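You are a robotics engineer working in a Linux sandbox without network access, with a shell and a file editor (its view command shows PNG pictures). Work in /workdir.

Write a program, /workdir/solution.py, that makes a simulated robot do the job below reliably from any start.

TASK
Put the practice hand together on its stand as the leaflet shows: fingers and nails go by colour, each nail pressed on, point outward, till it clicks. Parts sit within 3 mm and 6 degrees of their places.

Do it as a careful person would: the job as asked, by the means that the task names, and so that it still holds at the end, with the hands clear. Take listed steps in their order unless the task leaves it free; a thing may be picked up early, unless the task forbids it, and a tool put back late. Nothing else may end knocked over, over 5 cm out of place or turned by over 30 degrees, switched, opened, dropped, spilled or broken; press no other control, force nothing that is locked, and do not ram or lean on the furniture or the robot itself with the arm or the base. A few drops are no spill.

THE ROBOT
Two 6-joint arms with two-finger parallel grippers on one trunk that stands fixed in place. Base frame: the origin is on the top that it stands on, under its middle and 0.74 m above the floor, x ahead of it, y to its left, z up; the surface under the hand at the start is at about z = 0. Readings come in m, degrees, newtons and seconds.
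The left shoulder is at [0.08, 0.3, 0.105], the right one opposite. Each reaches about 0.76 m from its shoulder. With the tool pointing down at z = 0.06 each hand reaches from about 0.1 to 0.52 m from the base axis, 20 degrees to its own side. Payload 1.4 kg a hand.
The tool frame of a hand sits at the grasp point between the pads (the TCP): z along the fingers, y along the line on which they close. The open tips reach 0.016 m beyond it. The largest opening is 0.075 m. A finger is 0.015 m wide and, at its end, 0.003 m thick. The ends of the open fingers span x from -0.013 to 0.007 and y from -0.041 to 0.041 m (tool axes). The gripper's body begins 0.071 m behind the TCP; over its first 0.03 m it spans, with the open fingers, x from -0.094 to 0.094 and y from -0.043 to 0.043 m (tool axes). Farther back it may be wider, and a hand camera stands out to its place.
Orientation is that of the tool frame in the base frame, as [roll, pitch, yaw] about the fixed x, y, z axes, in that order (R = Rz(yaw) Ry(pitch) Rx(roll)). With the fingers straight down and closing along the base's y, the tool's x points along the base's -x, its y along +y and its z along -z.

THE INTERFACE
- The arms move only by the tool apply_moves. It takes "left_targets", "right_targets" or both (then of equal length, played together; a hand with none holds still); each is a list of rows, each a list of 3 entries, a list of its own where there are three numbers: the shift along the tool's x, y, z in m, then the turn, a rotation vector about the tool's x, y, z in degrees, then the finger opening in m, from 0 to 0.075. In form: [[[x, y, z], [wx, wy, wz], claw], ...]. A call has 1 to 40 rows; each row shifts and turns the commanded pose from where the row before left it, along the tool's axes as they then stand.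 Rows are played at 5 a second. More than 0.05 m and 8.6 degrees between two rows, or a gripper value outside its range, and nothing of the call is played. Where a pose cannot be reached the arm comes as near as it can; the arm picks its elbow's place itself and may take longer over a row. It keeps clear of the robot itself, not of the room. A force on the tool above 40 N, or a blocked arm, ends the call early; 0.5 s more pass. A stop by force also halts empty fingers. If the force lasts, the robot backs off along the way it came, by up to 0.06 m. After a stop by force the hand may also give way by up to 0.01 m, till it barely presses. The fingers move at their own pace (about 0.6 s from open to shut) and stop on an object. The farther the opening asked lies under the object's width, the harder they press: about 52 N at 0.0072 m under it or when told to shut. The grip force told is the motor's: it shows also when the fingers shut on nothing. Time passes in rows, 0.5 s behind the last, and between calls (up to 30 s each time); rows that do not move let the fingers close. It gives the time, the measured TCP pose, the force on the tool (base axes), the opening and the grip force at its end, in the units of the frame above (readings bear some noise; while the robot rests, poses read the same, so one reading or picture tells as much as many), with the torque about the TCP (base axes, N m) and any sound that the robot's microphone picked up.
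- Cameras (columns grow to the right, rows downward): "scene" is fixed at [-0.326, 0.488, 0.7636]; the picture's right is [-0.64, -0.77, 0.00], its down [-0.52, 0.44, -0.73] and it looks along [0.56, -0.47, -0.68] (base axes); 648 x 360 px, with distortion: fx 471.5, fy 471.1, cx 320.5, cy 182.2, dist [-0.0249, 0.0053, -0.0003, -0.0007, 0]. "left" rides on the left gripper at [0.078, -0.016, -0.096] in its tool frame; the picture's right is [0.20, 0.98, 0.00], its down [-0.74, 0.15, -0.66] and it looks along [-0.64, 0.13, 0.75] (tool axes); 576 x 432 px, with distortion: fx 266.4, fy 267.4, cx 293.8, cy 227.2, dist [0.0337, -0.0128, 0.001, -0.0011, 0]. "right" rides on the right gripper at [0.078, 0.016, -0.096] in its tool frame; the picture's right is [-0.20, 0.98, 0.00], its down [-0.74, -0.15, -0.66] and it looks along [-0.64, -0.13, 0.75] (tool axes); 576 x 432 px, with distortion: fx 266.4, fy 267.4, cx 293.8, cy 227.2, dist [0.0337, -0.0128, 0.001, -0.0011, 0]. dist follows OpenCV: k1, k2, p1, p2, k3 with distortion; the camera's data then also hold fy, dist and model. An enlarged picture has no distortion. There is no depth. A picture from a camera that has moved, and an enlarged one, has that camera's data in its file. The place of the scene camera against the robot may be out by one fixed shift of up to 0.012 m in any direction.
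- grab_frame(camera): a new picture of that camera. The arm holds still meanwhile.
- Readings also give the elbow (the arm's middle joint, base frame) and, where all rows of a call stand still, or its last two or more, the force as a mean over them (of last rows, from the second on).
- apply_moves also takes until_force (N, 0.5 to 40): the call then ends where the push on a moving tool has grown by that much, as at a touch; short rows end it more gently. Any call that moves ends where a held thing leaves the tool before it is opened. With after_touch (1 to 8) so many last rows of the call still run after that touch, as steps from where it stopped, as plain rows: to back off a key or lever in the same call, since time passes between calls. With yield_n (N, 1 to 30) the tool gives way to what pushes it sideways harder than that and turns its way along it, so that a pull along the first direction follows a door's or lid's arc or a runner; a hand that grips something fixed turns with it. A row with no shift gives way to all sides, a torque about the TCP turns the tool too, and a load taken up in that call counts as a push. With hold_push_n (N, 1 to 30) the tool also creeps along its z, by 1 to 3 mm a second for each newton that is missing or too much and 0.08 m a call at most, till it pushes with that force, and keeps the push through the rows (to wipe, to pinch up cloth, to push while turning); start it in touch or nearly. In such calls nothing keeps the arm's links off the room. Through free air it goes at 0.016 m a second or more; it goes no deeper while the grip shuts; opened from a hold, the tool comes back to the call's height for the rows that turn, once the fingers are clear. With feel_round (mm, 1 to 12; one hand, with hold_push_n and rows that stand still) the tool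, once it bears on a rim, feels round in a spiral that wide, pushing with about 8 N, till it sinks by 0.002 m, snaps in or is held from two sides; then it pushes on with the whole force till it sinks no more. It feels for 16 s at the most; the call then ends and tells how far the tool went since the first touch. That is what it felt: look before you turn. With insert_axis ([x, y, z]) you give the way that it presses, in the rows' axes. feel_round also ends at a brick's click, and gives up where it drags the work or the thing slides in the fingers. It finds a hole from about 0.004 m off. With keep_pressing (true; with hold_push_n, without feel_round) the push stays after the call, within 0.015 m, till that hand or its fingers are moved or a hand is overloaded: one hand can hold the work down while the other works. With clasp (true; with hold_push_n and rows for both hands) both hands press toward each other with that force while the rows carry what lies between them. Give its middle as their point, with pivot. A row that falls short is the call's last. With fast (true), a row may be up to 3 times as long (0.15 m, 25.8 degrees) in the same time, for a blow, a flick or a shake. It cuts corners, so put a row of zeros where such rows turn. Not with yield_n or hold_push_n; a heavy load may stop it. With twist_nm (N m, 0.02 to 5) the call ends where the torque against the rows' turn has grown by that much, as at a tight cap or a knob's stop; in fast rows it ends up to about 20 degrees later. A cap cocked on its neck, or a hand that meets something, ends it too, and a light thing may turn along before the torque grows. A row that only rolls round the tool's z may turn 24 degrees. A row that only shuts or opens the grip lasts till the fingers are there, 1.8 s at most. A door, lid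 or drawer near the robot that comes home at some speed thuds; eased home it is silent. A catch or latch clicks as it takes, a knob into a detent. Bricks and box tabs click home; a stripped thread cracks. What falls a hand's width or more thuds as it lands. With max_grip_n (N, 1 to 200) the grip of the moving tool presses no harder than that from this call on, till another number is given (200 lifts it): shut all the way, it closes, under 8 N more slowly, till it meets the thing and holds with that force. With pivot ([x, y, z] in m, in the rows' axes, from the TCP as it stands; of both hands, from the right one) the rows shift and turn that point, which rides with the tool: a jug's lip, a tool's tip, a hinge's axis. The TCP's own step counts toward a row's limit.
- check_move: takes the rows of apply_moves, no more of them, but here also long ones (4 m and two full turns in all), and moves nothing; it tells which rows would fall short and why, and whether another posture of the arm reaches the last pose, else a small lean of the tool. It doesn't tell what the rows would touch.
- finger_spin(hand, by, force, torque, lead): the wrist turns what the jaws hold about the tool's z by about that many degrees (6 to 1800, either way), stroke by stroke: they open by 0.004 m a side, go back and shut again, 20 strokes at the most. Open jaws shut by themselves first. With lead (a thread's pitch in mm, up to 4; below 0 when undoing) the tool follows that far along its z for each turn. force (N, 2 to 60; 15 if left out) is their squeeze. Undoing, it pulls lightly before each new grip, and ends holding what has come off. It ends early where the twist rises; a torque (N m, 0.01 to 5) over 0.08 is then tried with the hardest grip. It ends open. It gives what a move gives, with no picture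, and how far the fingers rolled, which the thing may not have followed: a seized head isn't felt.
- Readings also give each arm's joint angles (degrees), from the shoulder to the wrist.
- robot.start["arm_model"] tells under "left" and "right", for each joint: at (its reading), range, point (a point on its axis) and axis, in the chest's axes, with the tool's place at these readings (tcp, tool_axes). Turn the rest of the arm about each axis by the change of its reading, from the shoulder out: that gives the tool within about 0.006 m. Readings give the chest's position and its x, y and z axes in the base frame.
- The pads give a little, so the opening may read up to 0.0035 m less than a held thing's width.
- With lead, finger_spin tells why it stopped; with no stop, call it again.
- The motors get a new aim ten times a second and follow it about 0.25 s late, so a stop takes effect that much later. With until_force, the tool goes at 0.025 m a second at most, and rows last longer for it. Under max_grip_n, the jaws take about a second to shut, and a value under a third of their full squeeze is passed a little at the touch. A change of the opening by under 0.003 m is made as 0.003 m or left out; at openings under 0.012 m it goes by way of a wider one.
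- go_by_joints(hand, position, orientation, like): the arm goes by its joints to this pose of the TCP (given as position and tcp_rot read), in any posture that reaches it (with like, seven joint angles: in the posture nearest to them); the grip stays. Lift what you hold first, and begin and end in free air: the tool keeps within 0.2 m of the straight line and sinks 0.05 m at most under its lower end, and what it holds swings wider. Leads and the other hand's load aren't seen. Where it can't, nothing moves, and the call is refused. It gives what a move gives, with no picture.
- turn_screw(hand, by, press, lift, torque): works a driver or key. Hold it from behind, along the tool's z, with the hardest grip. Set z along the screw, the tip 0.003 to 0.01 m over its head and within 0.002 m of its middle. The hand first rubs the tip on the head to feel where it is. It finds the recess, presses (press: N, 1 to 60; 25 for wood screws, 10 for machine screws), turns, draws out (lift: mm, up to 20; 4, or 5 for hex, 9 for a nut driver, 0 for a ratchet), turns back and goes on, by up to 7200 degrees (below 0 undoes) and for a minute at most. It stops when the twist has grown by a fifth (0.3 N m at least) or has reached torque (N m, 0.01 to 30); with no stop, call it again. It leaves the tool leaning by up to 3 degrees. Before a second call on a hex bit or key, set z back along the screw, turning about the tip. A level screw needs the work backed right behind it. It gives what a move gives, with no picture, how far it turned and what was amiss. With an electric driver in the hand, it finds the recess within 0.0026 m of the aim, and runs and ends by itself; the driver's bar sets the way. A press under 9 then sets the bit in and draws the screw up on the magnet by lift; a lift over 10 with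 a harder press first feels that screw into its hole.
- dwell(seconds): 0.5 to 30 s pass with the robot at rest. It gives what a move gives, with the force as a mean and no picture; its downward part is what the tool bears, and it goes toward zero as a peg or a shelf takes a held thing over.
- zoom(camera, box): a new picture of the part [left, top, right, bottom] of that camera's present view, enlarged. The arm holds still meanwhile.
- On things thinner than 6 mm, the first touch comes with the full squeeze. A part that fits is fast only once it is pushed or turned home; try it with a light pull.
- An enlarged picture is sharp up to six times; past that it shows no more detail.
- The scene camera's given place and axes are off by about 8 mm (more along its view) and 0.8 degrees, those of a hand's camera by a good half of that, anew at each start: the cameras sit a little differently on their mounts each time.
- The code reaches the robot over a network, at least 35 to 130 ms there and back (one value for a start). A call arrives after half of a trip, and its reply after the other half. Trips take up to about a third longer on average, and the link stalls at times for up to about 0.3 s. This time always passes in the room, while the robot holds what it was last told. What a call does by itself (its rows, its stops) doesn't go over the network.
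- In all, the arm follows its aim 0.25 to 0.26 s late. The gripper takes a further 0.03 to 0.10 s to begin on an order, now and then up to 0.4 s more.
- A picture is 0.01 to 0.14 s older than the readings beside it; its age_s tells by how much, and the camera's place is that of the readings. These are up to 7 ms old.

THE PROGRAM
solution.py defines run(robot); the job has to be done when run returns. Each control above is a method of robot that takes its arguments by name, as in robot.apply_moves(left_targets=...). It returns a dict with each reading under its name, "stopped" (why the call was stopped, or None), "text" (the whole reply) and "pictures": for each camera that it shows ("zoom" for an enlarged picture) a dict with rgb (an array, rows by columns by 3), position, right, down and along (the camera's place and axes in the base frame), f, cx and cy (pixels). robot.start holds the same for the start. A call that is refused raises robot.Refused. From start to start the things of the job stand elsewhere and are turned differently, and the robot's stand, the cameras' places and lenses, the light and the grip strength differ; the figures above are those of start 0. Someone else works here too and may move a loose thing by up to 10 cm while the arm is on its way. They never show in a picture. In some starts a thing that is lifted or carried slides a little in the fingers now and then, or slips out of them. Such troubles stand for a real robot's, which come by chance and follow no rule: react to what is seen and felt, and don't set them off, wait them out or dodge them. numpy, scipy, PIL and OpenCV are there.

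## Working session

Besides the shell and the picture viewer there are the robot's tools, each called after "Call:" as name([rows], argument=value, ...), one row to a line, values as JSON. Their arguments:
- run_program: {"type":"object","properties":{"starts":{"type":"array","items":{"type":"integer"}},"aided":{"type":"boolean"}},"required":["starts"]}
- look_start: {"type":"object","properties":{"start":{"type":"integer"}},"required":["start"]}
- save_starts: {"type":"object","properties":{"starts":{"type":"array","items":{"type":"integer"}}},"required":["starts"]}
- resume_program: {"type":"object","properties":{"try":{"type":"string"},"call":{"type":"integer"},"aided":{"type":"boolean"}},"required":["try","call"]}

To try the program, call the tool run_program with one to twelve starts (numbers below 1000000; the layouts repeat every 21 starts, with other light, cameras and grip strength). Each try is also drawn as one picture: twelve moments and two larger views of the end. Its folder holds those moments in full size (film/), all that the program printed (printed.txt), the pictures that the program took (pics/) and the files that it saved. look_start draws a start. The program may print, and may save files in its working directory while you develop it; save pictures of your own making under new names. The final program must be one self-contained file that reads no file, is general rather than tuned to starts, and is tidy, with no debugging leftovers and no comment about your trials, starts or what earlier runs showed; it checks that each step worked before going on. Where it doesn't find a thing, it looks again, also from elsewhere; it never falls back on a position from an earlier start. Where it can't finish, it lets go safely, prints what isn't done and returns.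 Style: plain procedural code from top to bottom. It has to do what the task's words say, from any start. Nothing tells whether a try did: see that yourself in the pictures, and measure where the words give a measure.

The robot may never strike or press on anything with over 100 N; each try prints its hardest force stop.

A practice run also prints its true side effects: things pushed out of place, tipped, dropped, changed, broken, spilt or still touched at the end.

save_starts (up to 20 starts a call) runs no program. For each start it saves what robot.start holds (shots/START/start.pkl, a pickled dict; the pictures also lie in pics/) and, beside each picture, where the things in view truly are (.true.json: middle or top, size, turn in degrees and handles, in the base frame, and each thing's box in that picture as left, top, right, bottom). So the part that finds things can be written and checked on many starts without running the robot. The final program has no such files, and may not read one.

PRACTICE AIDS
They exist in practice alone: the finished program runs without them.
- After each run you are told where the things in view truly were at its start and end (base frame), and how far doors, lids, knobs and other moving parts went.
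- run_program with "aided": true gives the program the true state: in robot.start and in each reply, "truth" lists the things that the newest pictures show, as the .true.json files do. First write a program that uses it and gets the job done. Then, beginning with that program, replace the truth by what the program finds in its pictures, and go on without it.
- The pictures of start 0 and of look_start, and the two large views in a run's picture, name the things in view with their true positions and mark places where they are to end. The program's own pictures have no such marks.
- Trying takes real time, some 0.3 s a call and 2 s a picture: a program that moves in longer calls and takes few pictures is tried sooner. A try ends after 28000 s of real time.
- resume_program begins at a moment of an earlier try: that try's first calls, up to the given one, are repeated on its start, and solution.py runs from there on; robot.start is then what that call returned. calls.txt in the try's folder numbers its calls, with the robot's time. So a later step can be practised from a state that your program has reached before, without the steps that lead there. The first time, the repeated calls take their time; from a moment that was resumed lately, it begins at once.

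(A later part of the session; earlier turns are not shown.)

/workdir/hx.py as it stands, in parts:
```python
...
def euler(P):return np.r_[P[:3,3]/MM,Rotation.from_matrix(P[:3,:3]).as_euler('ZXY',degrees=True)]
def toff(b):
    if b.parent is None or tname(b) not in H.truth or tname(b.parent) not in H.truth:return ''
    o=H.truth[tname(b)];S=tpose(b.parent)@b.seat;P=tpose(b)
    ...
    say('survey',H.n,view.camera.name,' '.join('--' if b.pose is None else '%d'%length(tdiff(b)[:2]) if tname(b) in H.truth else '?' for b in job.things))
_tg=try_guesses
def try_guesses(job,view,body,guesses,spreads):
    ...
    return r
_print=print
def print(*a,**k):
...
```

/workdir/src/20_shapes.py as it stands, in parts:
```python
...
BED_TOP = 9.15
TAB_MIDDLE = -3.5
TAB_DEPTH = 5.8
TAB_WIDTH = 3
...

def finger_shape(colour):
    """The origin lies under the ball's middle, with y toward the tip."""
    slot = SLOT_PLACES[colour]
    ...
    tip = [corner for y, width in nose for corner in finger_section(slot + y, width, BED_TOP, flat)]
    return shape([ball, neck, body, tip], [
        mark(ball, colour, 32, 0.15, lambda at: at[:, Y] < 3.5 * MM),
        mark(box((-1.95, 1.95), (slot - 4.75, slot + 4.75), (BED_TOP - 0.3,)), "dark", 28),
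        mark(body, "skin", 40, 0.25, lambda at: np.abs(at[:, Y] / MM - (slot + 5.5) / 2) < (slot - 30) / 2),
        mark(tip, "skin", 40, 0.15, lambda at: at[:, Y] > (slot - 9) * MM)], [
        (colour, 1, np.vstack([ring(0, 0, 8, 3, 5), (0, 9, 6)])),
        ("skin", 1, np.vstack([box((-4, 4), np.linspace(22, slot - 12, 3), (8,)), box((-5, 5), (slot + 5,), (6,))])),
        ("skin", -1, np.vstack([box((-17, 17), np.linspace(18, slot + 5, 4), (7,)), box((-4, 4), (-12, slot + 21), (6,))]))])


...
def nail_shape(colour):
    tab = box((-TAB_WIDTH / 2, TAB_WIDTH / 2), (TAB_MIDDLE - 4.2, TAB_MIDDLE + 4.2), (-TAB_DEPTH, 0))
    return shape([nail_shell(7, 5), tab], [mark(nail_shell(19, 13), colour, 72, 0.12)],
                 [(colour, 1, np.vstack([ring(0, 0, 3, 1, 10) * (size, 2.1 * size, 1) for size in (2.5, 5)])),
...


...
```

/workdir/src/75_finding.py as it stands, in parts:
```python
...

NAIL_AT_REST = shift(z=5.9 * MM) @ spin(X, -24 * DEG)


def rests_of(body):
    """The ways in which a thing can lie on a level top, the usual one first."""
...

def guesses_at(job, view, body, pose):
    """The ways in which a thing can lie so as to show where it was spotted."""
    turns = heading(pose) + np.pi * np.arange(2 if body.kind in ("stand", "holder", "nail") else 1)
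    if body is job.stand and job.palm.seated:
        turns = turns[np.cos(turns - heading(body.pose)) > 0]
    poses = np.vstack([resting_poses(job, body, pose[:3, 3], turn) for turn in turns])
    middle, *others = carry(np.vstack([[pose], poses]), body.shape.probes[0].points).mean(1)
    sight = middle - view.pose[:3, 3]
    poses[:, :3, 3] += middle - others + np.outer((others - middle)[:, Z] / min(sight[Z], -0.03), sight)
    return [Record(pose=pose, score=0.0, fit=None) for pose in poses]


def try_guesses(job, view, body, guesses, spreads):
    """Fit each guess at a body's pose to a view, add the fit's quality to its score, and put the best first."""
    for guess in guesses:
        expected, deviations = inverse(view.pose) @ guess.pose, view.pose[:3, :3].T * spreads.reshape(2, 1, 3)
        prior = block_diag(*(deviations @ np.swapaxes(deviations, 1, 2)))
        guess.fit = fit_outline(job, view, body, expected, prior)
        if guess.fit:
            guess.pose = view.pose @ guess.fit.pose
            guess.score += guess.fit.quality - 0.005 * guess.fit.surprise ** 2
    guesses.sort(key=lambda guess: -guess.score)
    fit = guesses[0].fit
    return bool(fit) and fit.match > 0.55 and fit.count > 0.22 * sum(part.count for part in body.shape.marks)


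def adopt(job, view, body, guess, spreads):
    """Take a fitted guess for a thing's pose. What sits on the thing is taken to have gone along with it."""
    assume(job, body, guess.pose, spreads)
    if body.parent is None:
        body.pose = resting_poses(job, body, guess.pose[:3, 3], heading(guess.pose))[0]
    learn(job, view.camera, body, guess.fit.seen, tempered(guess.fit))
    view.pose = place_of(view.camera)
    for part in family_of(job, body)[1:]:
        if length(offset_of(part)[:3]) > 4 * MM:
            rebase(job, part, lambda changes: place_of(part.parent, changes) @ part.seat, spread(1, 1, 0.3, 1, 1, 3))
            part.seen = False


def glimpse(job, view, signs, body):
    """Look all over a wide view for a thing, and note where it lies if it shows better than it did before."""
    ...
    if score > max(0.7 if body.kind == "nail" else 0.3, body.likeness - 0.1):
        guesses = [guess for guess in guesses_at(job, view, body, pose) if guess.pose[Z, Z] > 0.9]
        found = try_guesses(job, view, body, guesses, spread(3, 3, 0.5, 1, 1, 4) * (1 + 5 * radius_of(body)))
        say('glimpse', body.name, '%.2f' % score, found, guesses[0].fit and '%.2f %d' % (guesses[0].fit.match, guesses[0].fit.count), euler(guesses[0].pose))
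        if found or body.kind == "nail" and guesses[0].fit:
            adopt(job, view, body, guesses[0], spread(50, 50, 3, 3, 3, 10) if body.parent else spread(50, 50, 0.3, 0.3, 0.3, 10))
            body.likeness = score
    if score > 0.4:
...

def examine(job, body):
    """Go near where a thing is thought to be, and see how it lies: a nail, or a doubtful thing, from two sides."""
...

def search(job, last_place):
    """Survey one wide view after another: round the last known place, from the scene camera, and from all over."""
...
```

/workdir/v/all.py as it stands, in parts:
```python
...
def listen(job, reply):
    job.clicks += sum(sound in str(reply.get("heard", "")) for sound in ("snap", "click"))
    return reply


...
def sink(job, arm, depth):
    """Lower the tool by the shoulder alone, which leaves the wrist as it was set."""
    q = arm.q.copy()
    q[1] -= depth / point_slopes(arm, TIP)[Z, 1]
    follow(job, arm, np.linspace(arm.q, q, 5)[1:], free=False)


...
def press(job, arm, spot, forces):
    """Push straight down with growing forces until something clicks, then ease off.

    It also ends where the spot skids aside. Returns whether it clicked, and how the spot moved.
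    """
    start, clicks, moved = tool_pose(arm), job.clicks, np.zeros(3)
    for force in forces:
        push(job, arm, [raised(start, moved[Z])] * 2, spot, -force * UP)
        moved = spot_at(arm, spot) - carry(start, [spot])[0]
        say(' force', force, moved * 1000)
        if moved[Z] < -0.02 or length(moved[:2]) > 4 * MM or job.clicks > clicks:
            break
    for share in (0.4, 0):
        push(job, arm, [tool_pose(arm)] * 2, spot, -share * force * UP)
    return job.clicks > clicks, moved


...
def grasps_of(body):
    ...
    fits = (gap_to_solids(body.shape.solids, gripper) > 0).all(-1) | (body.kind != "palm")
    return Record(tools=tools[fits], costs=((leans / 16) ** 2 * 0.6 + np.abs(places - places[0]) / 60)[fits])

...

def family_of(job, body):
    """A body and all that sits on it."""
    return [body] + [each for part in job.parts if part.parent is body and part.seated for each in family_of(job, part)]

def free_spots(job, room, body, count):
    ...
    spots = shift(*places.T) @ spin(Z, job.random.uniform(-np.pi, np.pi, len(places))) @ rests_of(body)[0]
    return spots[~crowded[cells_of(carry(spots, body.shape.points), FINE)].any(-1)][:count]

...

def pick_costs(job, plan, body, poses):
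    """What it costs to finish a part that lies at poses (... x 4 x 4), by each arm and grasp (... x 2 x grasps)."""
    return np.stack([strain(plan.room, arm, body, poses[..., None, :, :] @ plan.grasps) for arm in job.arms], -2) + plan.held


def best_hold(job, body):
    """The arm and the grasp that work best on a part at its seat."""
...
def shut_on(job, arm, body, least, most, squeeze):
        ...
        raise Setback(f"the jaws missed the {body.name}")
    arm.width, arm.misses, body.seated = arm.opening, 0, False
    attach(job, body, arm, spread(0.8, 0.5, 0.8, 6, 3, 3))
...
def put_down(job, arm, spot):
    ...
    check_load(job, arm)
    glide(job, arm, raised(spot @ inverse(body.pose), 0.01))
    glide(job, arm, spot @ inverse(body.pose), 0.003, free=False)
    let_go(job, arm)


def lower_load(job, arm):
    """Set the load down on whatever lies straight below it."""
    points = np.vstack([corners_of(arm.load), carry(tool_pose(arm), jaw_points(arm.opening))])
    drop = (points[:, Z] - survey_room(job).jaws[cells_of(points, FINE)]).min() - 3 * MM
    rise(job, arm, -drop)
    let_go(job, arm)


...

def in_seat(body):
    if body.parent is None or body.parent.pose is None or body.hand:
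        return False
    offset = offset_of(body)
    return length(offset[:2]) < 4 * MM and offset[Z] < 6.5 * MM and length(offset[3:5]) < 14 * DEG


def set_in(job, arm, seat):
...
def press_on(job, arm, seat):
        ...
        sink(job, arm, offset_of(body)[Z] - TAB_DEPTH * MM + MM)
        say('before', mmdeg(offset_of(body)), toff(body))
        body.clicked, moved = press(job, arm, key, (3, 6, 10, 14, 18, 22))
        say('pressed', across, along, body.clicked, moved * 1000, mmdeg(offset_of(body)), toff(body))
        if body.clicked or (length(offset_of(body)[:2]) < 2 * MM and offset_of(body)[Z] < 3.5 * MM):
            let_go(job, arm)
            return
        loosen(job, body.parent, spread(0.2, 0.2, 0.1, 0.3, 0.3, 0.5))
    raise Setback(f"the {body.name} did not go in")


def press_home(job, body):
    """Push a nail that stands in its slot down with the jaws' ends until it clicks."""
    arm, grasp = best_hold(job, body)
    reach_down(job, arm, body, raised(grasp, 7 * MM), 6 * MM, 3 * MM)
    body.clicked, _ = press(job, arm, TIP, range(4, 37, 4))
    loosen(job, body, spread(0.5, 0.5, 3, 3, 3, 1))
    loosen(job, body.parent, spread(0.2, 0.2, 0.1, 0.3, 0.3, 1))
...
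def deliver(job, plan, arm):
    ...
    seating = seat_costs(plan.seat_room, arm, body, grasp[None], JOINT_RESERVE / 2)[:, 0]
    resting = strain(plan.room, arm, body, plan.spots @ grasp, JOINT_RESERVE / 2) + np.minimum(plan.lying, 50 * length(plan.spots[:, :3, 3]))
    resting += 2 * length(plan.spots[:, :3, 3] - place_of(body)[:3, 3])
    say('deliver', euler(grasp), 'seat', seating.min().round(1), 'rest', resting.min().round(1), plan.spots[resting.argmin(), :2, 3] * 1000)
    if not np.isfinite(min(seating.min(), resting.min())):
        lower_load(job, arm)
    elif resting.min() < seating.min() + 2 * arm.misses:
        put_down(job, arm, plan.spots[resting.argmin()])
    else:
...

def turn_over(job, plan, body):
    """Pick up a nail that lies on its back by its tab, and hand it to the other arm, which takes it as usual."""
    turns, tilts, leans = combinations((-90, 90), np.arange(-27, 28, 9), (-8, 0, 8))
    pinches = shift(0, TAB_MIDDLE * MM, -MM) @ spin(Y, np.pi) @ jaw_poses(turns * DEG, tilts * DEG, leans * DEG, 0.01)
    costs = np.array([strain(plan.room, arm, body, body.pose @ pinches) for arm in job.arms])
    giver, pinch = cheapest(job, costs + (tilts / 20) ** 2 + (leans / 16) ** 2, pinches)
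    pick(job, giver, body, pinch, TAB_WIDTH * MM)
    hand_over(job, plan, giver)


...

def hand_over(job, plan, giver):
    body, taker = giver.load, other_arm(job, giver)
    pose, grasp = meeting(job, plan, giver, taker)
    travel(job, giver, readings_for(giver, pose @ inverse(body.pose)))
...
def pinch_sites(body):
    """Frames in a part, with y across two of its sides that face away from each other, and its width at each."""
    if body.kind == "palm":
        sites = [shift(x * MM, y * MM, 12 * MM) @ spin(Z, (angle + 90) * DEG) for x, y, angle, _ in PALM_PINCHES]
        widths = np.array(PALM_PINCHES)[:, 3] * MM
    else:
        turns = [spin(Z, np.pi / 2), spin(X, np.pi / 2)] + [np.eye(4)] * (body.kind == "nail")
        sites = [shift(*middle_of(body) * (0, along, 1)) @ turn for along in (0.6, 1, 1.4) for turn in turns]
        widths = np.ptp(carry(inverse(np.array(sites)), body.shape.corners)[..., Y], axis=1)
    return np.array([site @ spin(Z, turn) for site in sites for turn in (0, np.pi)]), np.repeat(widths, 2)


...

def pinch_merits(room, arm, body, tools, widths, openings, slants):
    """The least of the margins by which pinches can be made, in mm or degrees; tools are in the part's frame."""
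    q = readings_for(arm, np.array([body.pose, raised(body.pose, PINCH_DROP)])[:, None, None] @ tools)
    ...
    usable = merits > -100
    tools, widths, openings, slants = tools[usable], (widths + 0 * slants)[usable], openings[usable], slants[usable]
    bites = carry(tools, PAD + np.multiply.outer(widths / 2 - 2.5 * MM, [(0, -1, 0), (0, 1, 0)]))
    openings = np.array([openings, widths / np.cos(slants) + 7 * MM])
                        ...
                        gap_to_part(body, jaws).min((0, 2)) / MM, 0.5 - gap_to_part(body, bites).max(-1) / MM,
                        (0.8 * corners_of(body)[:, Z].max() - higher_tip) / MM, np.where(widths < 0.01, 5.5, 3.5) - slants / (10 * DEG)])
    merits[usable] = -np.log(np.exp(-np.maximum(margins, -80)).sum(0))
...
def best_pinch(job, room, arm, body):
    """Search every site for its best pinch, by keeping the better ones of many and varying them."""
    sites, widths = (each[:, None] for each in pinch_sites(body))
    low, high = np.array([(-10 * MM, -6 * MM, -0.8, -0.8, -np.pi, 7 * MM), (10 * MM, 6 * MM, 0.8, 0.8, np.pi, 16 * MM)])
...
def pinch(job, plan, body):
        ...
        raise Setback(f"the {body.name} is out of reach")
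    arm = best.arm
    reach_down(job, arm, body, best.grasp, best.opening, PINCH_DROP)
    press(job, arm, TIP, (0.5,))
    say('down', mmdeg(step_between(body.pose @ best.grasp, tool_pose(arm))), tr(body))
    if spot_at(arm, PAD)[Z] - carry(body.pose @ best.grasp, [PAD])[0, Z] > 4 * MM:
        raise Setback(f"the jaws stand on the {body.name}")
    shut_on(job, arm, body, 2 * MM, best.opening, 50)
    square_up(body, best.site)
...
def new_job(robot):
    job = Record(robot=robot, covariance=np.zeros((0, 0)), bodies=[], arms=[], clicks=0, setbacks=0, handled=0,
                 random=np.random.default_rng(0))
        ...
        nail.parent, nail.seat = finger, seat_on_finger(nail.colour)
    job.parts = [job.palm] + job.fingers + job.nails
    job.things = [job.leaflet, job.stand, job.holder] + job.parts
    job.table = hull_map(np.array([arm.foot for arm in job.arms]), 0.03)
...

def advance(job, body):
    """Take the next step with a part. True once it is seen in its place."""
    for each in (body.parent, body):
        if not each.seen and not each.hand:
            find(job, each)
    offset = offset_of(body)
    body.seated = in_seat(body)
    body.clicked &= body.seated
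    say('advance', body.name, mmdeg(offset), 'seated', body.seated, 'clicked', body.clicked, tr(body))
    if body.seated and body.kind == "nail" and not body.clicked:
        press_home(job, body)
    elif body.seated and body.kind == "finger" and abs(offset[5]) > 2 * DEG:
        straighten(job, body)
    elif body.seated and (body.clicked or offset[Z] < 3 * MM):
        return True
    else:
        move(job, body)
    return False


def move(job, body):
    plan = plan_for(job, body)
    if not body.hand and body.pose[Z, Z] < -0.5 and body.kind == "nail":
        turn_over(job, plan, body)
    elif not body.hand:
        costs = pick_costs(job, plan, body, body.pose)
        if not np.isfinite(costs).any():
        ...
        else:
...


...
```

```bash
cd /workdir && cp -r src src_041 && cat ed.py && python3 - <<'EOF'
from ed import sub
import re
s=open('src/75_finding.py').read()
a=s.index('def guesses_at(');b=s.index('def glimpse(')
s=s[:a]+'''def guesses_at(job, view, body, pose):
    """The ways in which a thing can lie so as to show where it was spotted."""
    turns = heading(pose) + np.pi * np.arange(2 if body.kind in ("stand", "holder", "nail") else 1)
    if body is job.stand and job.palm.seated:
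        turns = turns[np.cos(turns - heading(body.pose)) > 0]
    poses = np.vstack([resting_poses(job, body, pose[:3, 3], turn) for turn in turns])
    middle, *others = carry(np.vstack([[pose], poses]), body.shape.probes[0].points).mean(1)
    sight = middle - view.pose[:3, 3]
    poses[:, :3, 3] += middle - others + np.outer((others - middle)[:, Z] / min(sight[Z], -0.03), sight)
    return list(poses)


def fit_views(job, views, body, pose, spreads):
    """Fit a guess at a body's pose to one view after another. Its score is the mean quality of the fits."""
    covariance, score, fit = np.diag(spreads ** 2), 0.0, None
    for view in views:
        axes = block_diag(*[view.pose[:3, :3]] * 2)
        fit = fit_outline(job, view, body, inverse(view.pose) @ pose, axes.T @ covariance @ axes + VIEW_NOISE)
        if fit:
            information = tempered(fit)
            information = axes @ np.linalg.solve(np.eye(6) + information @ VIEW_NOISE, information) @ axes.T
            gain = covariance @ np.linalg.solve(np.eye(6) + information @ covariance, information)
            pose = nudged(pose, gain @ step_between(pose, view.pose @ fit.seen))
            covariance = covariance - gain @ covariance
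            score += (fit.quality - 0.005 * fit.surprise ** 2) / len(views)
    sound = bool(fit) and fit.match > 0.55 and fit.count > 0.2 * sum(part.count for part in body.shape.marks)
    return Record(pose=pose, score=score, fit=fit, sound=sound)


def best_of(guesses):
    """The best guess, with its lead over those that are turned much otherwise."""
    best = max(guesses, key=lambda guess: guess.score)
    rivals = [guess.score for guess in guesses if length(step_between(best.pose, guess.pose)[3:]) > 25 * DEG]
    best.lead = best.score - max(rivals, default=0)
    return best


def evidence_in(job, view, body, middle):
    """A smaller copy of a view that tells for each pixel what it counts for a nail's shell, or its tab, to lie there."""
    small = Record(pose=view.pose, focal=view.focal / 3, centre=(view.centre - 1) / 3, size=view.size // 3)
    colour, table = (cv2.resize(view.signs[sort], small.size.tolist(), interpolation=cv2.INTER_AREA)
                     for sort in (body.colour, "table"))
    eye, rays = view.pose[:3, 3], rays_of(small, np.moveaxis(np.indices(small.size), 0, -1).swapaxes(0, 1))
    shows = in_sight(job, eye, eye + length(middle - eye) * rays.reshape(-1, 3), [body] + [arm.jaws for arm in job.arms])
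    share = (shows.reshape(colour.shape) | (colour > 0)) * (length(middle - eye) / small.focal) ** 2 / NAIL_AREA
    small.worths = np.array([np.minimum(colour, 0.5 * colour), -0.7 * (colour + np.maximum(table, 0))]) * share
    small.worths[0] = np.where(colour > 0, colour, 0.5 * colour) * share
    return small


def coverage(evidence, body, poses):
    """How well a nail's shell and tab, drawn at each of some poses, cover what the views show of them."""
    scores = np.zeros(len(poses))
    for small in evidence:
        before_camera = inverse(small.pose) @ poses
        outlines = [(16 * project(small, carry(before_camera, part))).astype(np.int32) for part in body.shape.parts]
        for k, pose in enumerate(before_camera):
            canvas = np.full(small.worths.shape[1:], 2, np.uint8)
            for part in (0, 1) if pose[:3, Z] @ pose[:3, 3] > 0 else (1, 0):
                cv2.fillConvexPoly(canvas, cv2.convexHull(outlines[part][k]), part, cv2.LINE_8, 4)
            scores[k] += small.worths[0][canvas == 0].sum() + small.worths[1][canvas == 1].sum()
    return scores / len(evidence)


def ray_to_nail(view, body):
    """The direction in which a view shows the middle of a nail's patch of colour."""
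    pixels = np.argwhere(view.signs[body.colour] > 0.5)[:, ::-1]
    sight = view.spotted[:3, 3] - view.pose[:3, 3]
    pixels = pixels[length(np.cross(rays_of(view, pixels), sight)) < 0.022]
    return rays_of(view, np.array(cv2.minAreaRect(pixels.astype(np.float32))[0]))


def fit_nail(job, views, body):
    """A nail may lie anyhow, so try it in all attitudes where the views' lines of sight to it cross."""
    across = np.array([np.eye(3) - np.outer(ray, ray) for ray in (ray_to_nail(view, body) for view in views)])
    middle = np.linalg.lstsq(np.vstack(across), np.hstack([each @ view.pose[:3, 3] for each, view in zip(across, views)]), None)[0]
    evidence = [evidence_in(job, view, body, middle) for view in views]
    turns, pitches, rolls = combinations(np.arange(0, 360, 30), (-24, 0, 24), np.arange(0, 360, 45))
    poses = shift(*middle) @ spin(Z, turns * DEG) @ spin(X, pitches * DEG) @ spin(Y, rolls * DEG) @ shift(z=-3 * MM)
    poses = poses[np.argsort(-coverage(evidence, body, poses))[:24]]
    for share in np.geomspace(1, 0.3, 6):
        steps = job.random.normal(0, share, (len(poses), 8, 6)) * spread(1.5, 1.5, 1.5, 8, 8, 6) * (np.arange(8) > 0)[:, None]
        trials = nudged(poses[:, None], steps)
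        scores = coverage(evidence, body, trials.reshape(-1, 4, 4)).reshape(len(poses), -1)
        poses = trials[np.arange(len(poses)), scores.argmax(1)]
    guesses, spreads = [], spread(2, 2, 2, 9, 9, 8)
    for pose in poses[np.argsort(-scores.max(1))[:8]]:
        guess = fit_views(job, views, body, fit_views(job, views, body, pose, spreads).pose, spreads)
        guess.score += 2 * coverage(evidence, body, guess.pose[None])[0]
        guesses.append(guess)
    return best_of(guesses)


def adopt(job, view, body, guess, spreads):
    """Take a fitted guess for a thing's pose. What sits on the thing is taken to have gone along with it."""
    assume(job, body, guess.pose, spreads)
    if body.parent is None:
        body.pose = resting_poses(job, body, guess.pose[:3, 3], heading(guess.pose))[0]
    learn(job, view.camera, body, guess.fit.seen, tempered(guess.fit))
    view.pose = place_of(view.camera)
    for part in family_of(job, body)[1:]:
        if length(offset_of(part)[:3]) > 4 * MM:
            rebase(job, part, lambda changes: place_of(part.parent, changes) @ part.seat, spread(1, 1, 0.3, 1, 1, 3))
            part.seen = False


'''+s[b:]
a=s.index('def examine(');b=s.index('def search(')
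s=s[:a]+'''def sight_of(job, camera, body, pose, margin):
    """An enlarged view of where a thing is thought to be, with its signs and with where the thing was spotted in it."""
    view = view_of(job, camera, carry(pose, body.shape.corners), margin)
    view.signs = signs_in(job, view)
    for other in job.things:
        if other is not body and other.pose is not None:
            rub_out(view, view.signs, other, place_of(other))
    view.spotted, score = spot(job, view, view.signs, body, 6 * (body.kind == "palm"))
    view.shows = score > 0.4
    return view


def examine(job, body):
    """Go near where a thing is thought to be, and look at it from new sides until it is clear how it lies."""
    is_nail, pose, used, views, poses = body.kind == "nail", body.pose, [], [], [body.pose]
    if body.parent and body.parent.pose is not None and length(offset_of(body)[:3]) < 0.03:
        poses.append(seat_of(body))
    for left in (3, 2, 1, 0):
        camera = go_to_look(job, carry(pose, body.shape.corners), 0.17 + radius_of(body), used, (45 if is_nail else 55) * DEG)
        doubt = 0 if views else doubt_of(job, camera, body)
        view = sight_of(job, camera, body, pose, 0.02 + 2 * doubt)
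        if view.shows and doubt > radius_of(body) / 3:
            view = sight_of(job, camera, body, view.spotted, 0.02)
        if not view.shows and (is_nail or not body.seated):
            if left < 3 and not views:
                return False
            continue
        views.append(view)
        if is_nail and len(views) == 1:
            pose = view.spotted
            continue
        if is_nail:
            guess = fit_nail(job, views, body)
            clear = guess.sound and guess.score > 1.1 and guess.lead > 0.06 * left
        else:
            poses += guesses_at(job, view, body, view.spotted) + [view.spotted] if view.shows else []
            spreads = spread(2, 2, 2, 7, 7, 6) if body.parent else spread(2, 2, 0.2, 0.5, 0.5, 3)
            guess = best_of([fit_views(job, views[-2:], body, start, spreads) for start in poses[:2] + poses[:1:-1][:12]])
            clear = guess.sound and (len(views) > 1 or guess.fit.match > 0.75)
        say('examine', body.name, clear, '%.2f lead %.2f' % (guess.score, guess.lead), euler(guess.pose), tr(body))
        show(job, view, body, guess)
        pose = guess.pose
        if clear:
            adopt(job, view, body, guess, spread(4, 4, 3, 3, 3, 4) if body.parent else spread(10, 10, 0.3, 0.3, 0.3, 5))
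            body.seen, body.likeness, body.seated = True, 1.0, in_seat(body)
            look_round(job, camera, body)
            settle(job, body)
            return True
    return False


def look_round(job, camera, body):
    """Look also at the things that lie close enough to a loose part to be in the jaws' way."""
    for other in job.things if body.parent and not body.seated else ():
        if other is not body and other.pose is not None and not other.hand:
            if gap_to_solids(other.shape.solids, carry(inverse(other.pose), corners_of(body))).min() < 0.02:
                look_at(job, camera, other)


'''+s[b:]
open('src/75_finding.py','w').write(s)
sub('75','''NAIL_AT_REST = shift(z=5.9 * MM) @ spin(X, -24 * DEG)
''','''NAIL_AT_REST = shift(z=5.9 * MM) @ spin(X, -24 * DEG)
NAIL_AREA = 350 * MM ** 2
VIEW_NOISE = np.diag(spread(0.7, 0.7, 0.7, 0.4, 0.4, 0.4) ** 2)
''',
'''    small.worths = np.array([np.minimum(colour, 0.5 * colour), -0.7 * (colour + np.maximum(table, 0))]) * share
    small.worths[0] = np.where(colour > 0, colour, 0.5 * colour) * share
''','''    small.worths = np.array([np.maximum(colour, 0.5 * colour), -0.7 * (colour + np.maximum(table, 0))]) * share
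''',
'''        guesses = [guess for guess in guesses_at(job, view, body, pose) if guess.pose[Z, Z] > 0.9]
        found = try_guesses(job, view, body, guesses, spread(3, 3, 0.5, 1, 1, 4) * (1 + 5 * radius_of(body)))
        say('glimpse', body.name, '%.2f' % score, found, guesses[0].fit and '%.2f %d' % (guesses[0].fit.match, guesses[0].fit.count), euler(guesses[0].pose))
        if found or body.kind == "nail" and guesses[0].fit:
            adopt(job, view, body, guesses[0], spread(50, 50, 3, 3, 3, 10) if body.parent else spread(50, 50, 0.3, 0.3, 0.3, 10))
''','''        spreads = spread(3, 3, 0.5, 1, 1, 4) * (1 + 5 * radius_of(body))
        guess = best_of([fit_views(job, [view], body, start, spreads) for start in guesses_at(job, view, body, pose) if start[Z, Z] > 0.9])
        say('glimpse', body.name, '%.2f' % score, guess.sound, guess.fit and '%.2f %d' % (guess.fit.match, guess.fit.count), euler(guess.pose))
        if guess.sound or guess.fit and (body.kind == "nail" or body.parent and score > 0.6):
            adopt(job, view, body, guess, spread(50, 50, 3, 3, 3, 10) if body.parent else spread(50, 50, 0.3, 0.3, 0.3, 10))
''')
sub('20','''    tab = box((-TAB_WIDTH / 2, TAB_WIDTH / 2), (TAB_MIDDLE - 4.2, TAB_MIDDLE + 4.2), (-TAB_DEPTH, 0))
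    return shape([nail_shell(7, 5), tab]''','''    tab = box((-TAB_WIDTH / 2, TAB_WIDTH / 2), (TAB_MIDDLE - 4.2, TAB_MIDDLE + 4.2), (-TAB_DEPTH, 2))
    return shape([nail_shell(9, 7), tab]''')
h=open('hx.py').read()
a=h.index('_tg=try_guesses');b=h.index('_print=print')
h=h[:a]+'''_fv=fit_views
def fit_views(*a):
    q=H.quiet;H.quiet=True;r=_fv(*a);H.quiet=q;return r
def show(job,view,body,guess):
    if H.save:H.n+=1;cv2.imwrite('f%03d.jpg'%H.n,overlay(job,view,body,inverse(view.pose)@guess.pose));say('guessed',H.n,guess.fit and 'm%.2f n%d'%(guess.fit.match,guess.fit.count))
'''+h[b:]
open('hx.py','w').write(h)
EOF
cat > n5.py <<'EOF'
from n3 import load,signs_for,err
from hx import *
H.quiet=True
for s in sys.argv[2:]:
    d='042_start%s/'%s;ck=sorted(glob.glob('runs/'+d+'ck*.pkl'),key=lambda f:int(f.split('ck')[-1][:-4]))[-1]
    job=restore(None,ck[5:])
    for a in job.arms:a.q=parking(a)
    for b in job.nails:
      for idx in ((0,1),(1,2),(0,2),(0,1,2)):
        vs=[load(f,job) for f in sorted(glob.glob('runs/'+d+'n_%s_*.pkl'%b.colour))];t=vs[0][1];t0=time.time()
        if t['tilt']==24 and (idx!=(1,2) or sys.argv[1]=='odd'):continue
        views=[vs[i][0] for i in idx]
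        for v in views:v.signs=signs_for(job,v,b);v.spotted,v.sc=spot(job,v,v.signs,b)
        g=fit_nail(job,views,b);e=err(g.pose,t)
        if t['tilt']>90:e[4]=(e[4]+360)%360-180
        bad=max(abs(e[3:]))>10
        if bad or g.lead<.18 or g.score<1.1 or not g.sound:print(s,b.colour[:3],idx,'tilt',t['tilt'],'err',e,g.sound,'s%.2f lead %.2f'%(g.score,g.lead),'spot',[round(float(v.sc),1) for v in views],'%.1fs'%(time.time()-t0),'BAD'*bool(bad))
EOF
(python3 n5.py all 442 443 445 446 448 > v/o1.txt 2>&1 & python3 n5.py all 449 452 453 455 458 > v/o2.txt 2>&1; wait); cat v/o1.txt v/o2.txt | sed 's/  */ /g'
```

```text
def sub(name,*pairs):
    import glob
    p=name if '/' in name or name.endswith('.py') else glob.glob('/workdir/src/%s*.py'%name)[0]
    s=open(p).read()
    for a,b in zip(pairs[::2],pairs[1::2]):
        assert a in s,(p,a);s=s.replace(a,b)
    open(p,'w').write(s)
443 yel (1, 2) tilt 41 err [ 0.6 1.1 0.9 -2.3 10.2] True s1.75 lead 0.21 spot [0.9, 0.8] 5.1s BAD
443 yel (0, 2) tilt 41 err [0.9 0.9 0.4 0.3 9.7] True s1.20 lead 0.03 spot [1.0, 0.8] 5.4s 
443 yel (0, 1, 2) tilt 41 err [ 0.8 0.8 0.6 -0.1 9.4] True s1.57 lead 0.06 spot [1.0, 0.9, 0.8] 6.8s 
446 blu (1, 2) tilt 42 err [ 1.1 -2.8 0.7 -0.3 -30.9] False s1.21 lead 0.03 spot [1.0, 0.8] 5.1s BAD
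446 blu (0, 1, 2) tilt 42 err [-0.5 0.1 -1.3 -4.7 0.2] True s1.84 lead 0.18 spot [1.0, 1.0, 0.8] 7.4s 
```

```bash
cd /workdir && python3 - <<'EOF'
from ed import sub
sub('20','''def finger_shape(colour):
    """The origin lies under the ball's middle, with y toward the tip."""''','''def finger_shape(colour, nail_pose=None):
    """The origin lies under the ball's middle, with y toward the tip. A nail that has clicked on is part of it."""''',
'''    return shape([ball, neck, body, tip], [
        mark(ball, colour, 32, 0.15, lambda at: at[:, Y] < 3.5 * MM),
        mark(box((-1.95, 1.95), (slot - 4.75, slot + 4.75), (BED_TOP - 0.3,)), "dark", 28),
        mark(body, "skin", 40, 0.25, lambda at: np.abs(at[:, Y] / MM - (slot + 5.5) / 2) < (slot - 30) / 2),
        mark(tip, "skin", 40, 0.15, lambda at: at[:, Y] > (slot - 9) * MM)], [
        (colour, 1, np.vstack([ring(0, 0, 8, 3, 5), (0, 9, 6)])),
        ("skin", 1, np.vstack([box((-4, 4), np.linspace(22, slot - 12, 3), (8,)), box((-5, 5), (slot + 5,), (6,))])),
        ("skin", -1, np.vstack([box((-17, 17), np.linspace(18, slot + 5, 4), (7,)), box((-4, 4), (-12, slot + 21), (6,))]))])
''','''    solids = [ball, neck, body, tip]
    marks = [mark(ball, colour, 32, 0.15, lambda at: at[:, Y] < 3.5 * MM),
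             mark(body, "skin", 40, 0.25, lambda at: np.abs(at[:, Y] / MM - (slot + 5.5) / 2) < (slot - 30) / 2),
             mark(tip, "skin", 40, 0.15, lambda at: at[:, Y] > (slot - 9) * MM)]
    coloured, skin = [ring(0, 0, 8, 3, 5), (0, 9, 6)], [box((-4, 4), np.linspace(22, slot - 12, 3), (8,))]
    beside = [box((-17, 17), np.linspace(18, slot + 5, 4), (7,)), box((-4, 4), (-12, slot + 21), (6,))]
    if nail_pose is None:
        marks.append(mark(box((-1.95, 1.95), (slot - 4.75, slot + 4.75), (BED_TOP - 0.3,)), "dark", 28))
        skin.append(box((-5, 5), (slot + 5,), (6,)))
    else:
        solids.append(carry(nail_pose, nail_shell(9, 7) * MM) / MM)
        marks.append(mark(carry(nail_pose, nail_shell(19, 13) * MM) / MM, colour, 72, 0.2))
        coloured.append(box((-3, 3), (slot, slot + 8), (12,)))
    return shape(solids, marks, [(colour, 1, np.vstack(coloured)), ("skin", 1, np.vstack(skin)), ("skin", -1, np.vstack(beside))])
''')
sub('60','''    job.clicks += sum(sound in str(reply.get("heard", "")) for sound in ("snap", "click"))
    return reply
''','''    """Note the time of a reply, and whether the part at hand was heard to click."""
    job.time = reply.get("t", job.time)
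    job.part.clicked |= any(sound in str(reply.get("heard", "")) for sound in ("snap", "click"))
    return reply
''',
'''    """Lower the tool by the shoulder alone, which leaves the wrist as it was set."""
    q = arm.q.copy()
    q[1] -= depth / point_slopes(arm, TIP)[Z, 1]
    follow(job, arm, np.linspace(arm.q, q, 5)[1:], free=False)
''','''    """Lower the tool by the shoulder alone, which leaves the wrist as it was set. What it meets stops it gently."""
    level, downward = spot_at(arm, TIP)[Z] - depth, -np.eye(6)[1] / point_slopes(arm, TIP)[Z, 1]
    follow(job, arm, np.linspace(arm.q, arm.q + depth * downward, 5)[1:], free=False)
    for _ in range(2):
        short = spot_at(arm, TIP)[Z] - level
        if short > 0.7 * MM:
            send(job, arm, [arm.aim + min(short, 4 * MM) * downward] * 2)
''',
'''    """Push straight down with growing forces until something clicks, then ease off.

    It also ends where the spot skids aside. Returns whether it clicked, and how the spot moved.
    """
    start, clicks, moved = tool_pose(arm), job.clicks, np.zeros(3)
    for force in forces:
        push(job, arm, [raised(start, moved[Z])] * 2, spot, -force * UP)
        moved = spot_at(arm, spot) - carry(start, [spot])[0]
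        say(' force', force, moved * 1000)
        if moved[Z] < -0.02 or length(moved[:2]) > 4 * MM or job.clicks > clicks:
            break
    for share in (0.4, 0):
        push(job, arm, [tool_pose(arm)] * 2, spot, -share * force * UP)
    return job.clicks > clicks, moved
''','''    """Push straight down with growing forces until the part clicks, then ease off.

    It also ends where the spot skids aside by more than the wrist's give makes it seem to.
    """
    start = tool_pose(arm)

    def bear(force):
        push(job, arm, [raised(start, spot_at(arm, spot)[Z] - carry(start, [spot])[0, Z])] * 2, spot, -force * UP)
        return spot_at(arm, spot) - carry(start, [spot])[0]

    for force in forces:
        moved = bear(force)
        say(' force', force, moved * 1000)
        if moved[Z] < -0.02 or length(moved[:2]) > (3.5 + 0.3 * force) * MM or job.part.clicked:
            break
    bear(0.4 * force)
    bear(0)
''')
sub('80','''    return Record(tools=tools[fits], costs=((leans / 16) ** 2 * 0.6 + np.abs(places - places[0]) / 60)[fits])''',
'''    costs = (leans / (11 if body.kind == "nail" else 20)) ** 2 + np.abs(places - places[0]) / 60
    return Record(tools=tools[fits], costs=costs[fits])''',
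'''def family_of(job, body):
    """A body and all that sits on it."""
    return [body] + [each for part in job.parts if part.parent is body and part.seated for each in family_of(job, part)]''',
'''def family_of(job, body):
    """A body and all that sits on it."""
    return [body] + [each for part in job.things if part.parent is body and part.seated for each in family_of(job, part)]''',
'''    return spots[~crowded[cells_of(carry(spots, body.shape.points), FINE)].any(-1)][:count]''',
'''    return spots[crowded[cells_of(carry(spots, body.shape.points), FINE)].max(-1) == 0][:count]''',
'''def pick_costs(job, plan, body, poses):
    """What it costs to finish a part that lies at poses (... x 4 x 4), by each arm and grasp (... x 2 x grasps)."""
    return np.stack([strain(plan.room, arm, body, poses[..., None, :, :] @ plan.grasps) for arm in job.arms], -2) + plan.held


''','''def ways_down(plan, body):
    """Poses in which a held part could be put down, as it usually lies or else rolled, and what each then costs."""
    rolls = np.arange(-165, 181, 15) if body.kind != "palm" else np.zeros(0)
    rolled = spin(Y, rolls * DEG)
    rests = np.vstack([rests_of(body)[:1], raised(rolled, -carry(rolled, body.shape.corners)[..., Z].min(-1))])
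    poses = (plan.spots @ inverse(rests[0]))[:, None] @ rests
    costs = np.minimum(plan.lying, 50 * length(plan.spots[:, :3, 3]))[:, None] + np.r_[0, 1.5 + np.abs(rolls) / 5]
    return poses.reshape(-1, 4, 4), costs.ravel()


''')
sub('85','''    glide(job, arm, raised(spot @ inverse(body.pose), 0.01))
    glide(job, arm, spot @ inverse(body.pose), 0.003, free=False)
    let_go(job, arm)


def lower_load(job, arm):
    """Set the load down on whatever lies straight below it."""
    points = np.vstack([corners_of(arm.load), carry(tool_pose(arm), jaw_points(arm.opening))])
    drop = (points[:, Z] - survey_room(job).jaws[cells_of(points, FINE)]).min() - 3 * MM
    rise(job, arm, -drop)
    let_go(job, arm)
''','''    glide(job, arm, raised(spot @ inverse(body.pose), 0.015))
    lower_load(job, arm)


def lower_load(job, arm):
    """Set the load down on whatever lies straight below it."""
    def room_below():
        points = np.vstack([corners_of(arm.load), carry(tool_pose(arm), jaw_points(arm.opening))])
        return (points[:, Z] - heights[cells_of(points, FINE)]).min()

    heights = survey_room(job).heights
    glide(job, arm, raised(tool_pose(arm), 4 * MM - room_below()), 0.006)
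    sink(job, arm, room_below() + MM)
    let_go(job, arm)
''',
'''def in_seat(body):
    if body.parent is None or body.parent.pose is None or body.hand:
        return False
    offset = offset_of(body)
    return length(offset[:2]) < 4 * MM and offset[Z] < 6.5 * MM and length(offset[3:5]) < 14 * DEG
''','''def in_seat(body):
    if body.parent is None or body.parent.pose is None:
        return False
    offset = offset_of(body)
    highest = 5 * MM if body.kind == "nail" and not body.clicked else 6.5 * MM
    return length(offset[:2]) < 4 * MM and offset[Z] < highest and length(offset[3:5]) < 14 * DEG
''',
'''        say('before', mmdeg(offset_of(body)), toff(body))
        body.clicked, moved = press(job, arm, key, (3, 6, 10, 14, 18, 22))
        say('pressed', across, along, body.clicked, moved * 1000, mmdeg(offset_of(body)), toff(body))
        if body.clicked or (length(offset_of(body)[:2]) < 2 * MM and offset_of(body)[Z] < 3.5 * MM):
            let_go(job, arm)
            return
''','''        say('before', mmdeg(offset_of(body)), toff(body))
        if length(offset_of(body)[:2]) > 1.3 * MM + np.hypot(across, along) * MM and not body.clicked:
            continue
        press(job, arm, key, (3, 6, 10, 14, 18, 22))
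        say('pressed', across, along, body.clicked, mmdeg(offset_of(body)), toff(body))
        if not body.clicked and in_seat(body) and offset_of(body)[Z] < 4.3 * MM:
            press(job, arm, key, (10, 20, 26, 30, 34))
            say('harder', body.clicked, mmdeg(offset_of(body)), toff(body))
        if body.clicked or in_seat(body) and offset_of(body)[Z] < 4.3 * MM:
            let_go(job, arm)
            return
''',
'''    """Push a nail that stands in its slot down with the jaws' ends until it clicks."""
    arm, grasp = best_hold(job, body)
    reach_down(job, arm, body, raised(grasp, 7 * MM), 6 * MM, 3 * MM)
    body.clicked, _ = press(job, arm, TIP, range(4, 37, 4))
''','''    """Push a nail that stands in its slot down until it clicks, with a corner of the shut jaws right over its tab."""
    arm, grasp = best_hold(job, body)
    if abs(grasp[Z, X]) < 0.1:
        grasp = grasp @ spin(Y, 7 * DEG)
    ends = carry(grasp, jaw_points(0.0))
    corner = ends[ends[:, Z] < ends[:, Z].min() + 0.3 * MM].mean(0)
    grasp = shift(*np.array([0, TAB_MIDDLE, NAIL_TOP - 1]) * MM - corner) @ grasp
    reach_down(job, arm, body, grasp, 0.0, 4 * MM)
    press(job, arm, TIP, (2, 5, 10, 15, 20, 24, 28, 32, 35))
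''',
'''    resting = strain(plan.room, arm, body, plan.spots @ grasp, JOINT_RESERVE / 2) + np.minimum(plan.lying, 50 * length(plan.spots[:, :3, 3]))
    resting += 2 * length(plan.spots[:, :3, 3] - place_of(body)[:3, 3])
    say('deliver', euler(grasp), 'seat', seating.min().round(1), 'rest', resting.min().round(1), plan.spots[resting.argmin(), :2, 3] * 1000)
''','''    spots, resting = ways_down(plan, body)
    resting += strain(plan.room, arm, body, spots @ grasp, JOINT_RESERVE / 2) + 2 * length(spots[:, :3, 3] - place_of(body)[:3, 3])
    say('deliver', euler(grasp), 'seat', seating.min().round(1), 'rest', resting.min().round(1), euler(spots[resting.argmin()])[[0, 1, 4, 5]])
''',
'''    elif resting.min() < seating.min() + 2 * arm.misses:
        put_down(job, arm, plan.spots[resting.argmin()])''','''    elif resting.min() < seating.min() + 2 * arm.misses:
        put_down(job, arm, spots[resting.argmin()])''',
'''    if not np.isfinite(min(seating.min(), resting.min())):
        lower_load''','''    if not np.isfinite(min(seating.min() + arm.misses, resting.min())):
        lower_load''',
'''    arm.width, arm.misses, body.seated = arm.opening, 0, False''','''    arm.width, arm.misses, body.seated, body.clicked = arm.opening, 0, False, False''')
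sub('20','''TAB_MIDDLE = -3.5
''','''NAIL_TOP = 6.3
TAB_MIDDLE = -3.5
''')
sub('86','''def turn_over(job, plan, body):
    """Pick up a nail that lies on its back by its tab, and hand it to the other arm, which takes it as usual."""
    turns, tilts, leans = combinations((-90, 90), np.arange(-27, 28, 9), (-8, 0, 8))
    pinches = shift(0, TAB_MIDDLE * MM, -MM) @ spin(Y, np.pi) @ jaw_poses(turns * DEG, tilts * DEG, leans * DEG, 0.01)
    costs = np.array([strain(plan.room, arm, body, body.pose @ pinches) for arm in job.arms])
    giver, pinch = cheapest(job, costs + (tilts / 20) ** 2 + (leans / 16) ** 2, pinches)
    pick(job, giver, body, pinch, TAB_WIDTH * MM)
    hand_over(job, plan, giver)
''','''def tab_grasps():
    """Tool poses that take a nail that lies on its back by its tab, and what each costs."""
    turns, tilts, leans = combinations((-90, 90), np.arange(-27, 28, 9), (-8, 0, 8))
    tools = shift(0, TAB_MIDDLE * MM, -MM) @ spin(Y, np.pi) @ jaw_poses(turns * DEG, tilts * DEG, leans * DEG, 0.01)
    return tools, (tilts / 20) ** 2 + (leans / 16) ** 2
''',
'''def hand_over(job, plan, giver):
''','''def hand_over(job, plan, giver):
    """Hand a nail that is held by its tab to the other arm, which takes it as usual."""
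''',
'''    """Frames in a part, with y across two of its sides that face away from each other, and its width at each."""
    if body.kind == "palm":
        sites = [shift(x * MM, y * MM, 12 * MM) @ spin(Z, (angle + 90) * DEG) for x, y, angle, _ in PALM_PINCHES]
        widths = np.array(PALM_PINCHES)[:, 3] * MM
    else:
        turns = [spin(Z, np.pi / 2), spin(X, np.pi / 2)] + [np.eye(4)] * (body.kind == "nail")
        sites = [shift(*middle_of(body) * (0, along, 1)) @ turn for along in (0.6, 1, 1.4) for turn in turns]
        widths = np.ptp(carry(inverse(np.array(sites)), body.shape.corners)[..., Y], axis=1)
    return np.array([site @ spin(Z, turn) for site in sites for turn in (0, np.pi)]), np.repeat(widths, 2)
''','''    """Frames in a part, with y across two sides that face away from each other; its width, and the most slant, at each."""
    across, upright = spin(Z, np.pi / 2), spin(X, np.pi / 2)
    if body.kind == "palm":
        sites = [((x, y, 12), spin(Z, (angle + 90) * DEG), width, 55 if width < 10 else 35) for x, y, angle, width in PALM_PINCHES]
    elif body.kind == "finger":
        sites = [((0, share * SLOT_PLACES[body.colour], 7.7), turn, width, 35)
                 for share in (0.5, 0.7) for turn, width in ((across, 17), (upright, 15.4))]
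    else:
        sites = [((0, 0, 1.5), np.eye(4), 27.7, 35), ((0, -2.5, 1), across, 15.3, 15),
                 ((0, TAB_MIDDLE, -3), across, TAB_WIDTH, 20), ((0, TAB_MIDDLE, 0.3), upright, 12.2, 15)]
    frames = [shift(*np.array(place) * MM) @ turn @ spin(Z, half) for place, turn, _, _ in sites for half in (0, np.pi)]
    widths, limits = np.repeat([site[2:] for site in sites], 2, 0).T
    return np.array(frames), widths * MM, limits * DEG
''',
'''def pinch_merits(room, arm, body, tools, widths, openings, slants):''','''def pinch_merits(room, arm, body, tools, widths, openings, slants, limits):''',
'''    tools, widths, openings, slants = tools[usable], (widths + 0 * slants)[usable], openings[usable], slants[usable]
''','''    tools, openings = tools[usable], openings[usable]
    widths, slants, limits = (each[usable] for each in np.broadcast_arrays(widths, slants, limits))
''',
'''np.where(widths < 0.01, 5.5, 3.5) - slants / (10 * DEG)])''','''(limits - slants) / (10 * DEG)])''',
'''    sites, widths = (each[:, None] for each in pinch_sites(body))''','''    sites, widths, limits = (each[:, None] for each in pinch_sites(body))''',
'''openings, slants)
        kept''','''openings, slants, limits)
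        kept''',
'''    arm = best.arm
    reach_down(job, arm, body, best.grasp, best.opening, PINCH_DROP)
    press(job, arm, TIP, (0.5,))
''','''    arm = best.arm
    reach_down(job, arm, body, best.grasp, best.opening, PINCH_DROP if body.kind == "palm" else 0)
''',
'''    shut_on(job, arm, body, 2 * MM, best.opening, 50)''','''    shut_on(job, arm, body, 2 * MM, best.opening, 50 if body.kind == "palm" else 25)''')
sub('90','''clicks=0, setbacks=0, handled=0,''','''time=0.0, setbacks=0, handled=0,''',
'''    job.parts = [job.palm] + job.fingers + job.nails
''','''    job.part, job.parts = job.palm, [job.palm] + job.fingers + job.nails
''')
sub('95','''    for each in (body.parent, body):
        if not each.seen and not each.hand:
            find(job, each)
    offset = offset_of(body)
    body.seated = in_seat(body)
    body.clicked &= body.seated
    say('advance', body.name, mmdeg(offset), 'seated', body.seated, 'clicked', body.clicked, tr(body))
    if body.seated and body.kind == "nail" and not body.clicked:
        press_home(job, body)
    elif body.seated and body.kind == "finger" and abs(offset[5]) > 2 * DEG:
        straighten(job, body)
    elif body.seated and (body.clicked or offset[Z] < 3 * MM):
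        return True
    else:
        move(job, body)
    return False


def move(job, body):
    plan = plan_for(job, body)
    if not body.hand and body.pose[Z, Z] < -0.5 and body.kind == "nail":
        turn_over(job, plan, body)
    elif not body.hand:
        costs = pick_costs(job, plan, body, body.pose)
        if not np.isfinite(costs).any():
            pinch(job, plan, body)
        else:
            arm, grasp = cheapest(job, costs, plan.grasps)
            say('pick', arm.side, euler(grasp), 'cost %.1f' % costs.min())
            pick(job, arm, body, grasp, HANDLING[body.kind].width)
    elif (body.pose[Z, Z] > 0) and body.kind == "nail":
        hand_over(job, plan, body.hand)
    deliver(job, plan, body.hand)


def recover(job):
    """Free the hands from whatever they touch."""
    for arm in job.arms:
        if tool_pose(arm)[Z, 3] < 0.08:
''','''    if not any(body is each for each in job.things):
        return True
    job.part = body
    for each in (body.parent, body):
        if not each.seen and not each.hand:
            find(job, each)
    offset = offset_of(body)
    body.seated = in_seat(body) and not body.hand
    say('advance', body.name, mmdeg(offset), 'seated', body.seated, 'clicked', body.clicked, tr(body))
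    if not body.seated:
        move(job, body)
    elif body.kind == "nail":
        (merge_nail if body.clicked else press_home)(job, body)
    elif offset[Z] > 3 * MM:
        move(job, body)
    elif body.kind == "finger" and abs(offset[5]) > 2 * DEG:
        straighten(job, body)
    else:
        return True
    return False


def merge_nail(job, nail):
    """From its click on, a nail is seen and handled as a part of its finger."""
    nail.parent.shape = finger_shape(nail.colour, inverse(nail.parent.pose) @ nail.pose)
    nail.pose, job.things = None, [body for body in job.things if body is not nail]


def take_up(job, plan, body):
    """Pick up a part in the way that suits how it lies."""
    grasps, costs, width = plan.grasps, plan.held, HANDLING[body.kind].width
    if body.kind == "nail" and body.pose[Z, Z] < -0.5:
        (grasps, costs), width = tab_grasps(), TAB_WIDTH * MM
    costs = costs + np.array([strain(plan.room, arm, body, body.pose @ grasps) for arm in job.arms])
    if body.kind == "nail" and abs(body.pose[Z, X]) > 0.45 or not np.isfinite(costs).any():
        pinch(job, plan, body)
    else:
        arm, grasp = cheapest(job, costs, grasps)
        say('pick', arm.side, euler(grasp), 'cost %.1f' % costs.min())
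        pick(job, arm, body, grasp, width)


def move(job, body):
    plan = plan_for(job, body)
    if not body.hand:
        take_up(job, plan, body)
    if body.kind == "nail" and body.pose[Z, Z] > 0.5 and body.hand.width < 2 * TAB_WIDTH * MM and body.hand.misses < 3:
        body.hand.misses += 1
        hand_over(job, plan, body.hand)
    deliver(job, plan, body.hand)


def recover(job):
    """Free the hands from whatever they touch."""
    for arm in job.arms:
        if arm.load is not None and (arm.load.clicked or in_seat(arm.load)):
            let_go(job, arm)
        elif tool_pose(arm)[Z, 3] < 0.08:
''',
'''    job.setbacks, troubled = 0, False
    for _ in range(tries):
        try:
''','''    job.setbacks, troubled, end = 0, False, job.time + STEP_TIME
    for _ in range(tries):
        if job.time > end:
            break
        try:
''',
'''        if body is job.palm or any(body.parent is each for each in done):
            if persist(job, advance, body, 20):
                done.append(body)
                say('DONE', body.name, toff(body))''','''        if body is job.palm or any(body.parent is each for each in done):
            if persist(job, advance, body, 24 if job.time < JOB_TIME else 1):
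                done.append(body)
                say('DONE', body.name, toff(body))''',
'''            if not done or job.handled == handled:
                break
            persist(job, check_hand, done, 2)''','''            if not done or job.handled == handled or job.time > JOB_TIME:
                break
            persist(job, check_hand, [body for body in done if body.pose is not None], 2)''',
'''

def advance(job, body):''','''
# ---------------------------------------------------------------- the steps

STEP_TIME = 600
JOB_TIME = 2400


def advance(job, body):''')
sub('hx.py',"""def toff(b):
    if b.parent is None""","""def toff(b):
    if b.parent is None""")
EOF
grep -n "pick_costs\|job.clicks\|turn_over" src/*.py hx.py; python3 -c "import hx"; grep -n "def restore" -A6 hx.py
```

```text
79:def restore(robot,path):
80-    s=pickle.load(open('/workdir/runs/'+path,'rb'))
81-    job=new_job(Record(start=pickle.load(open('/workdir/shots/0/start.pkl','rb'))));job.robot=robot and Spy(robot)
82-    for r,d in zip([job]+job.arms+job.bodies,[s['job']]+s['arms']+s['bodies']):vars(r).update(_unpack(d,job))
83-    H.truth=s['truth'];H.n=s['n'];H.calls=int(path.split('ck')[-1][:-4]);return job
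84-def hull_table(job):
85-    pts=[corners_of(b) for b in job.parts+[job.stand,job.holder] if b.pose is not None]+[np.array([[.06,.4,0],[.06,-.4,0],[0,0,0]])]
```

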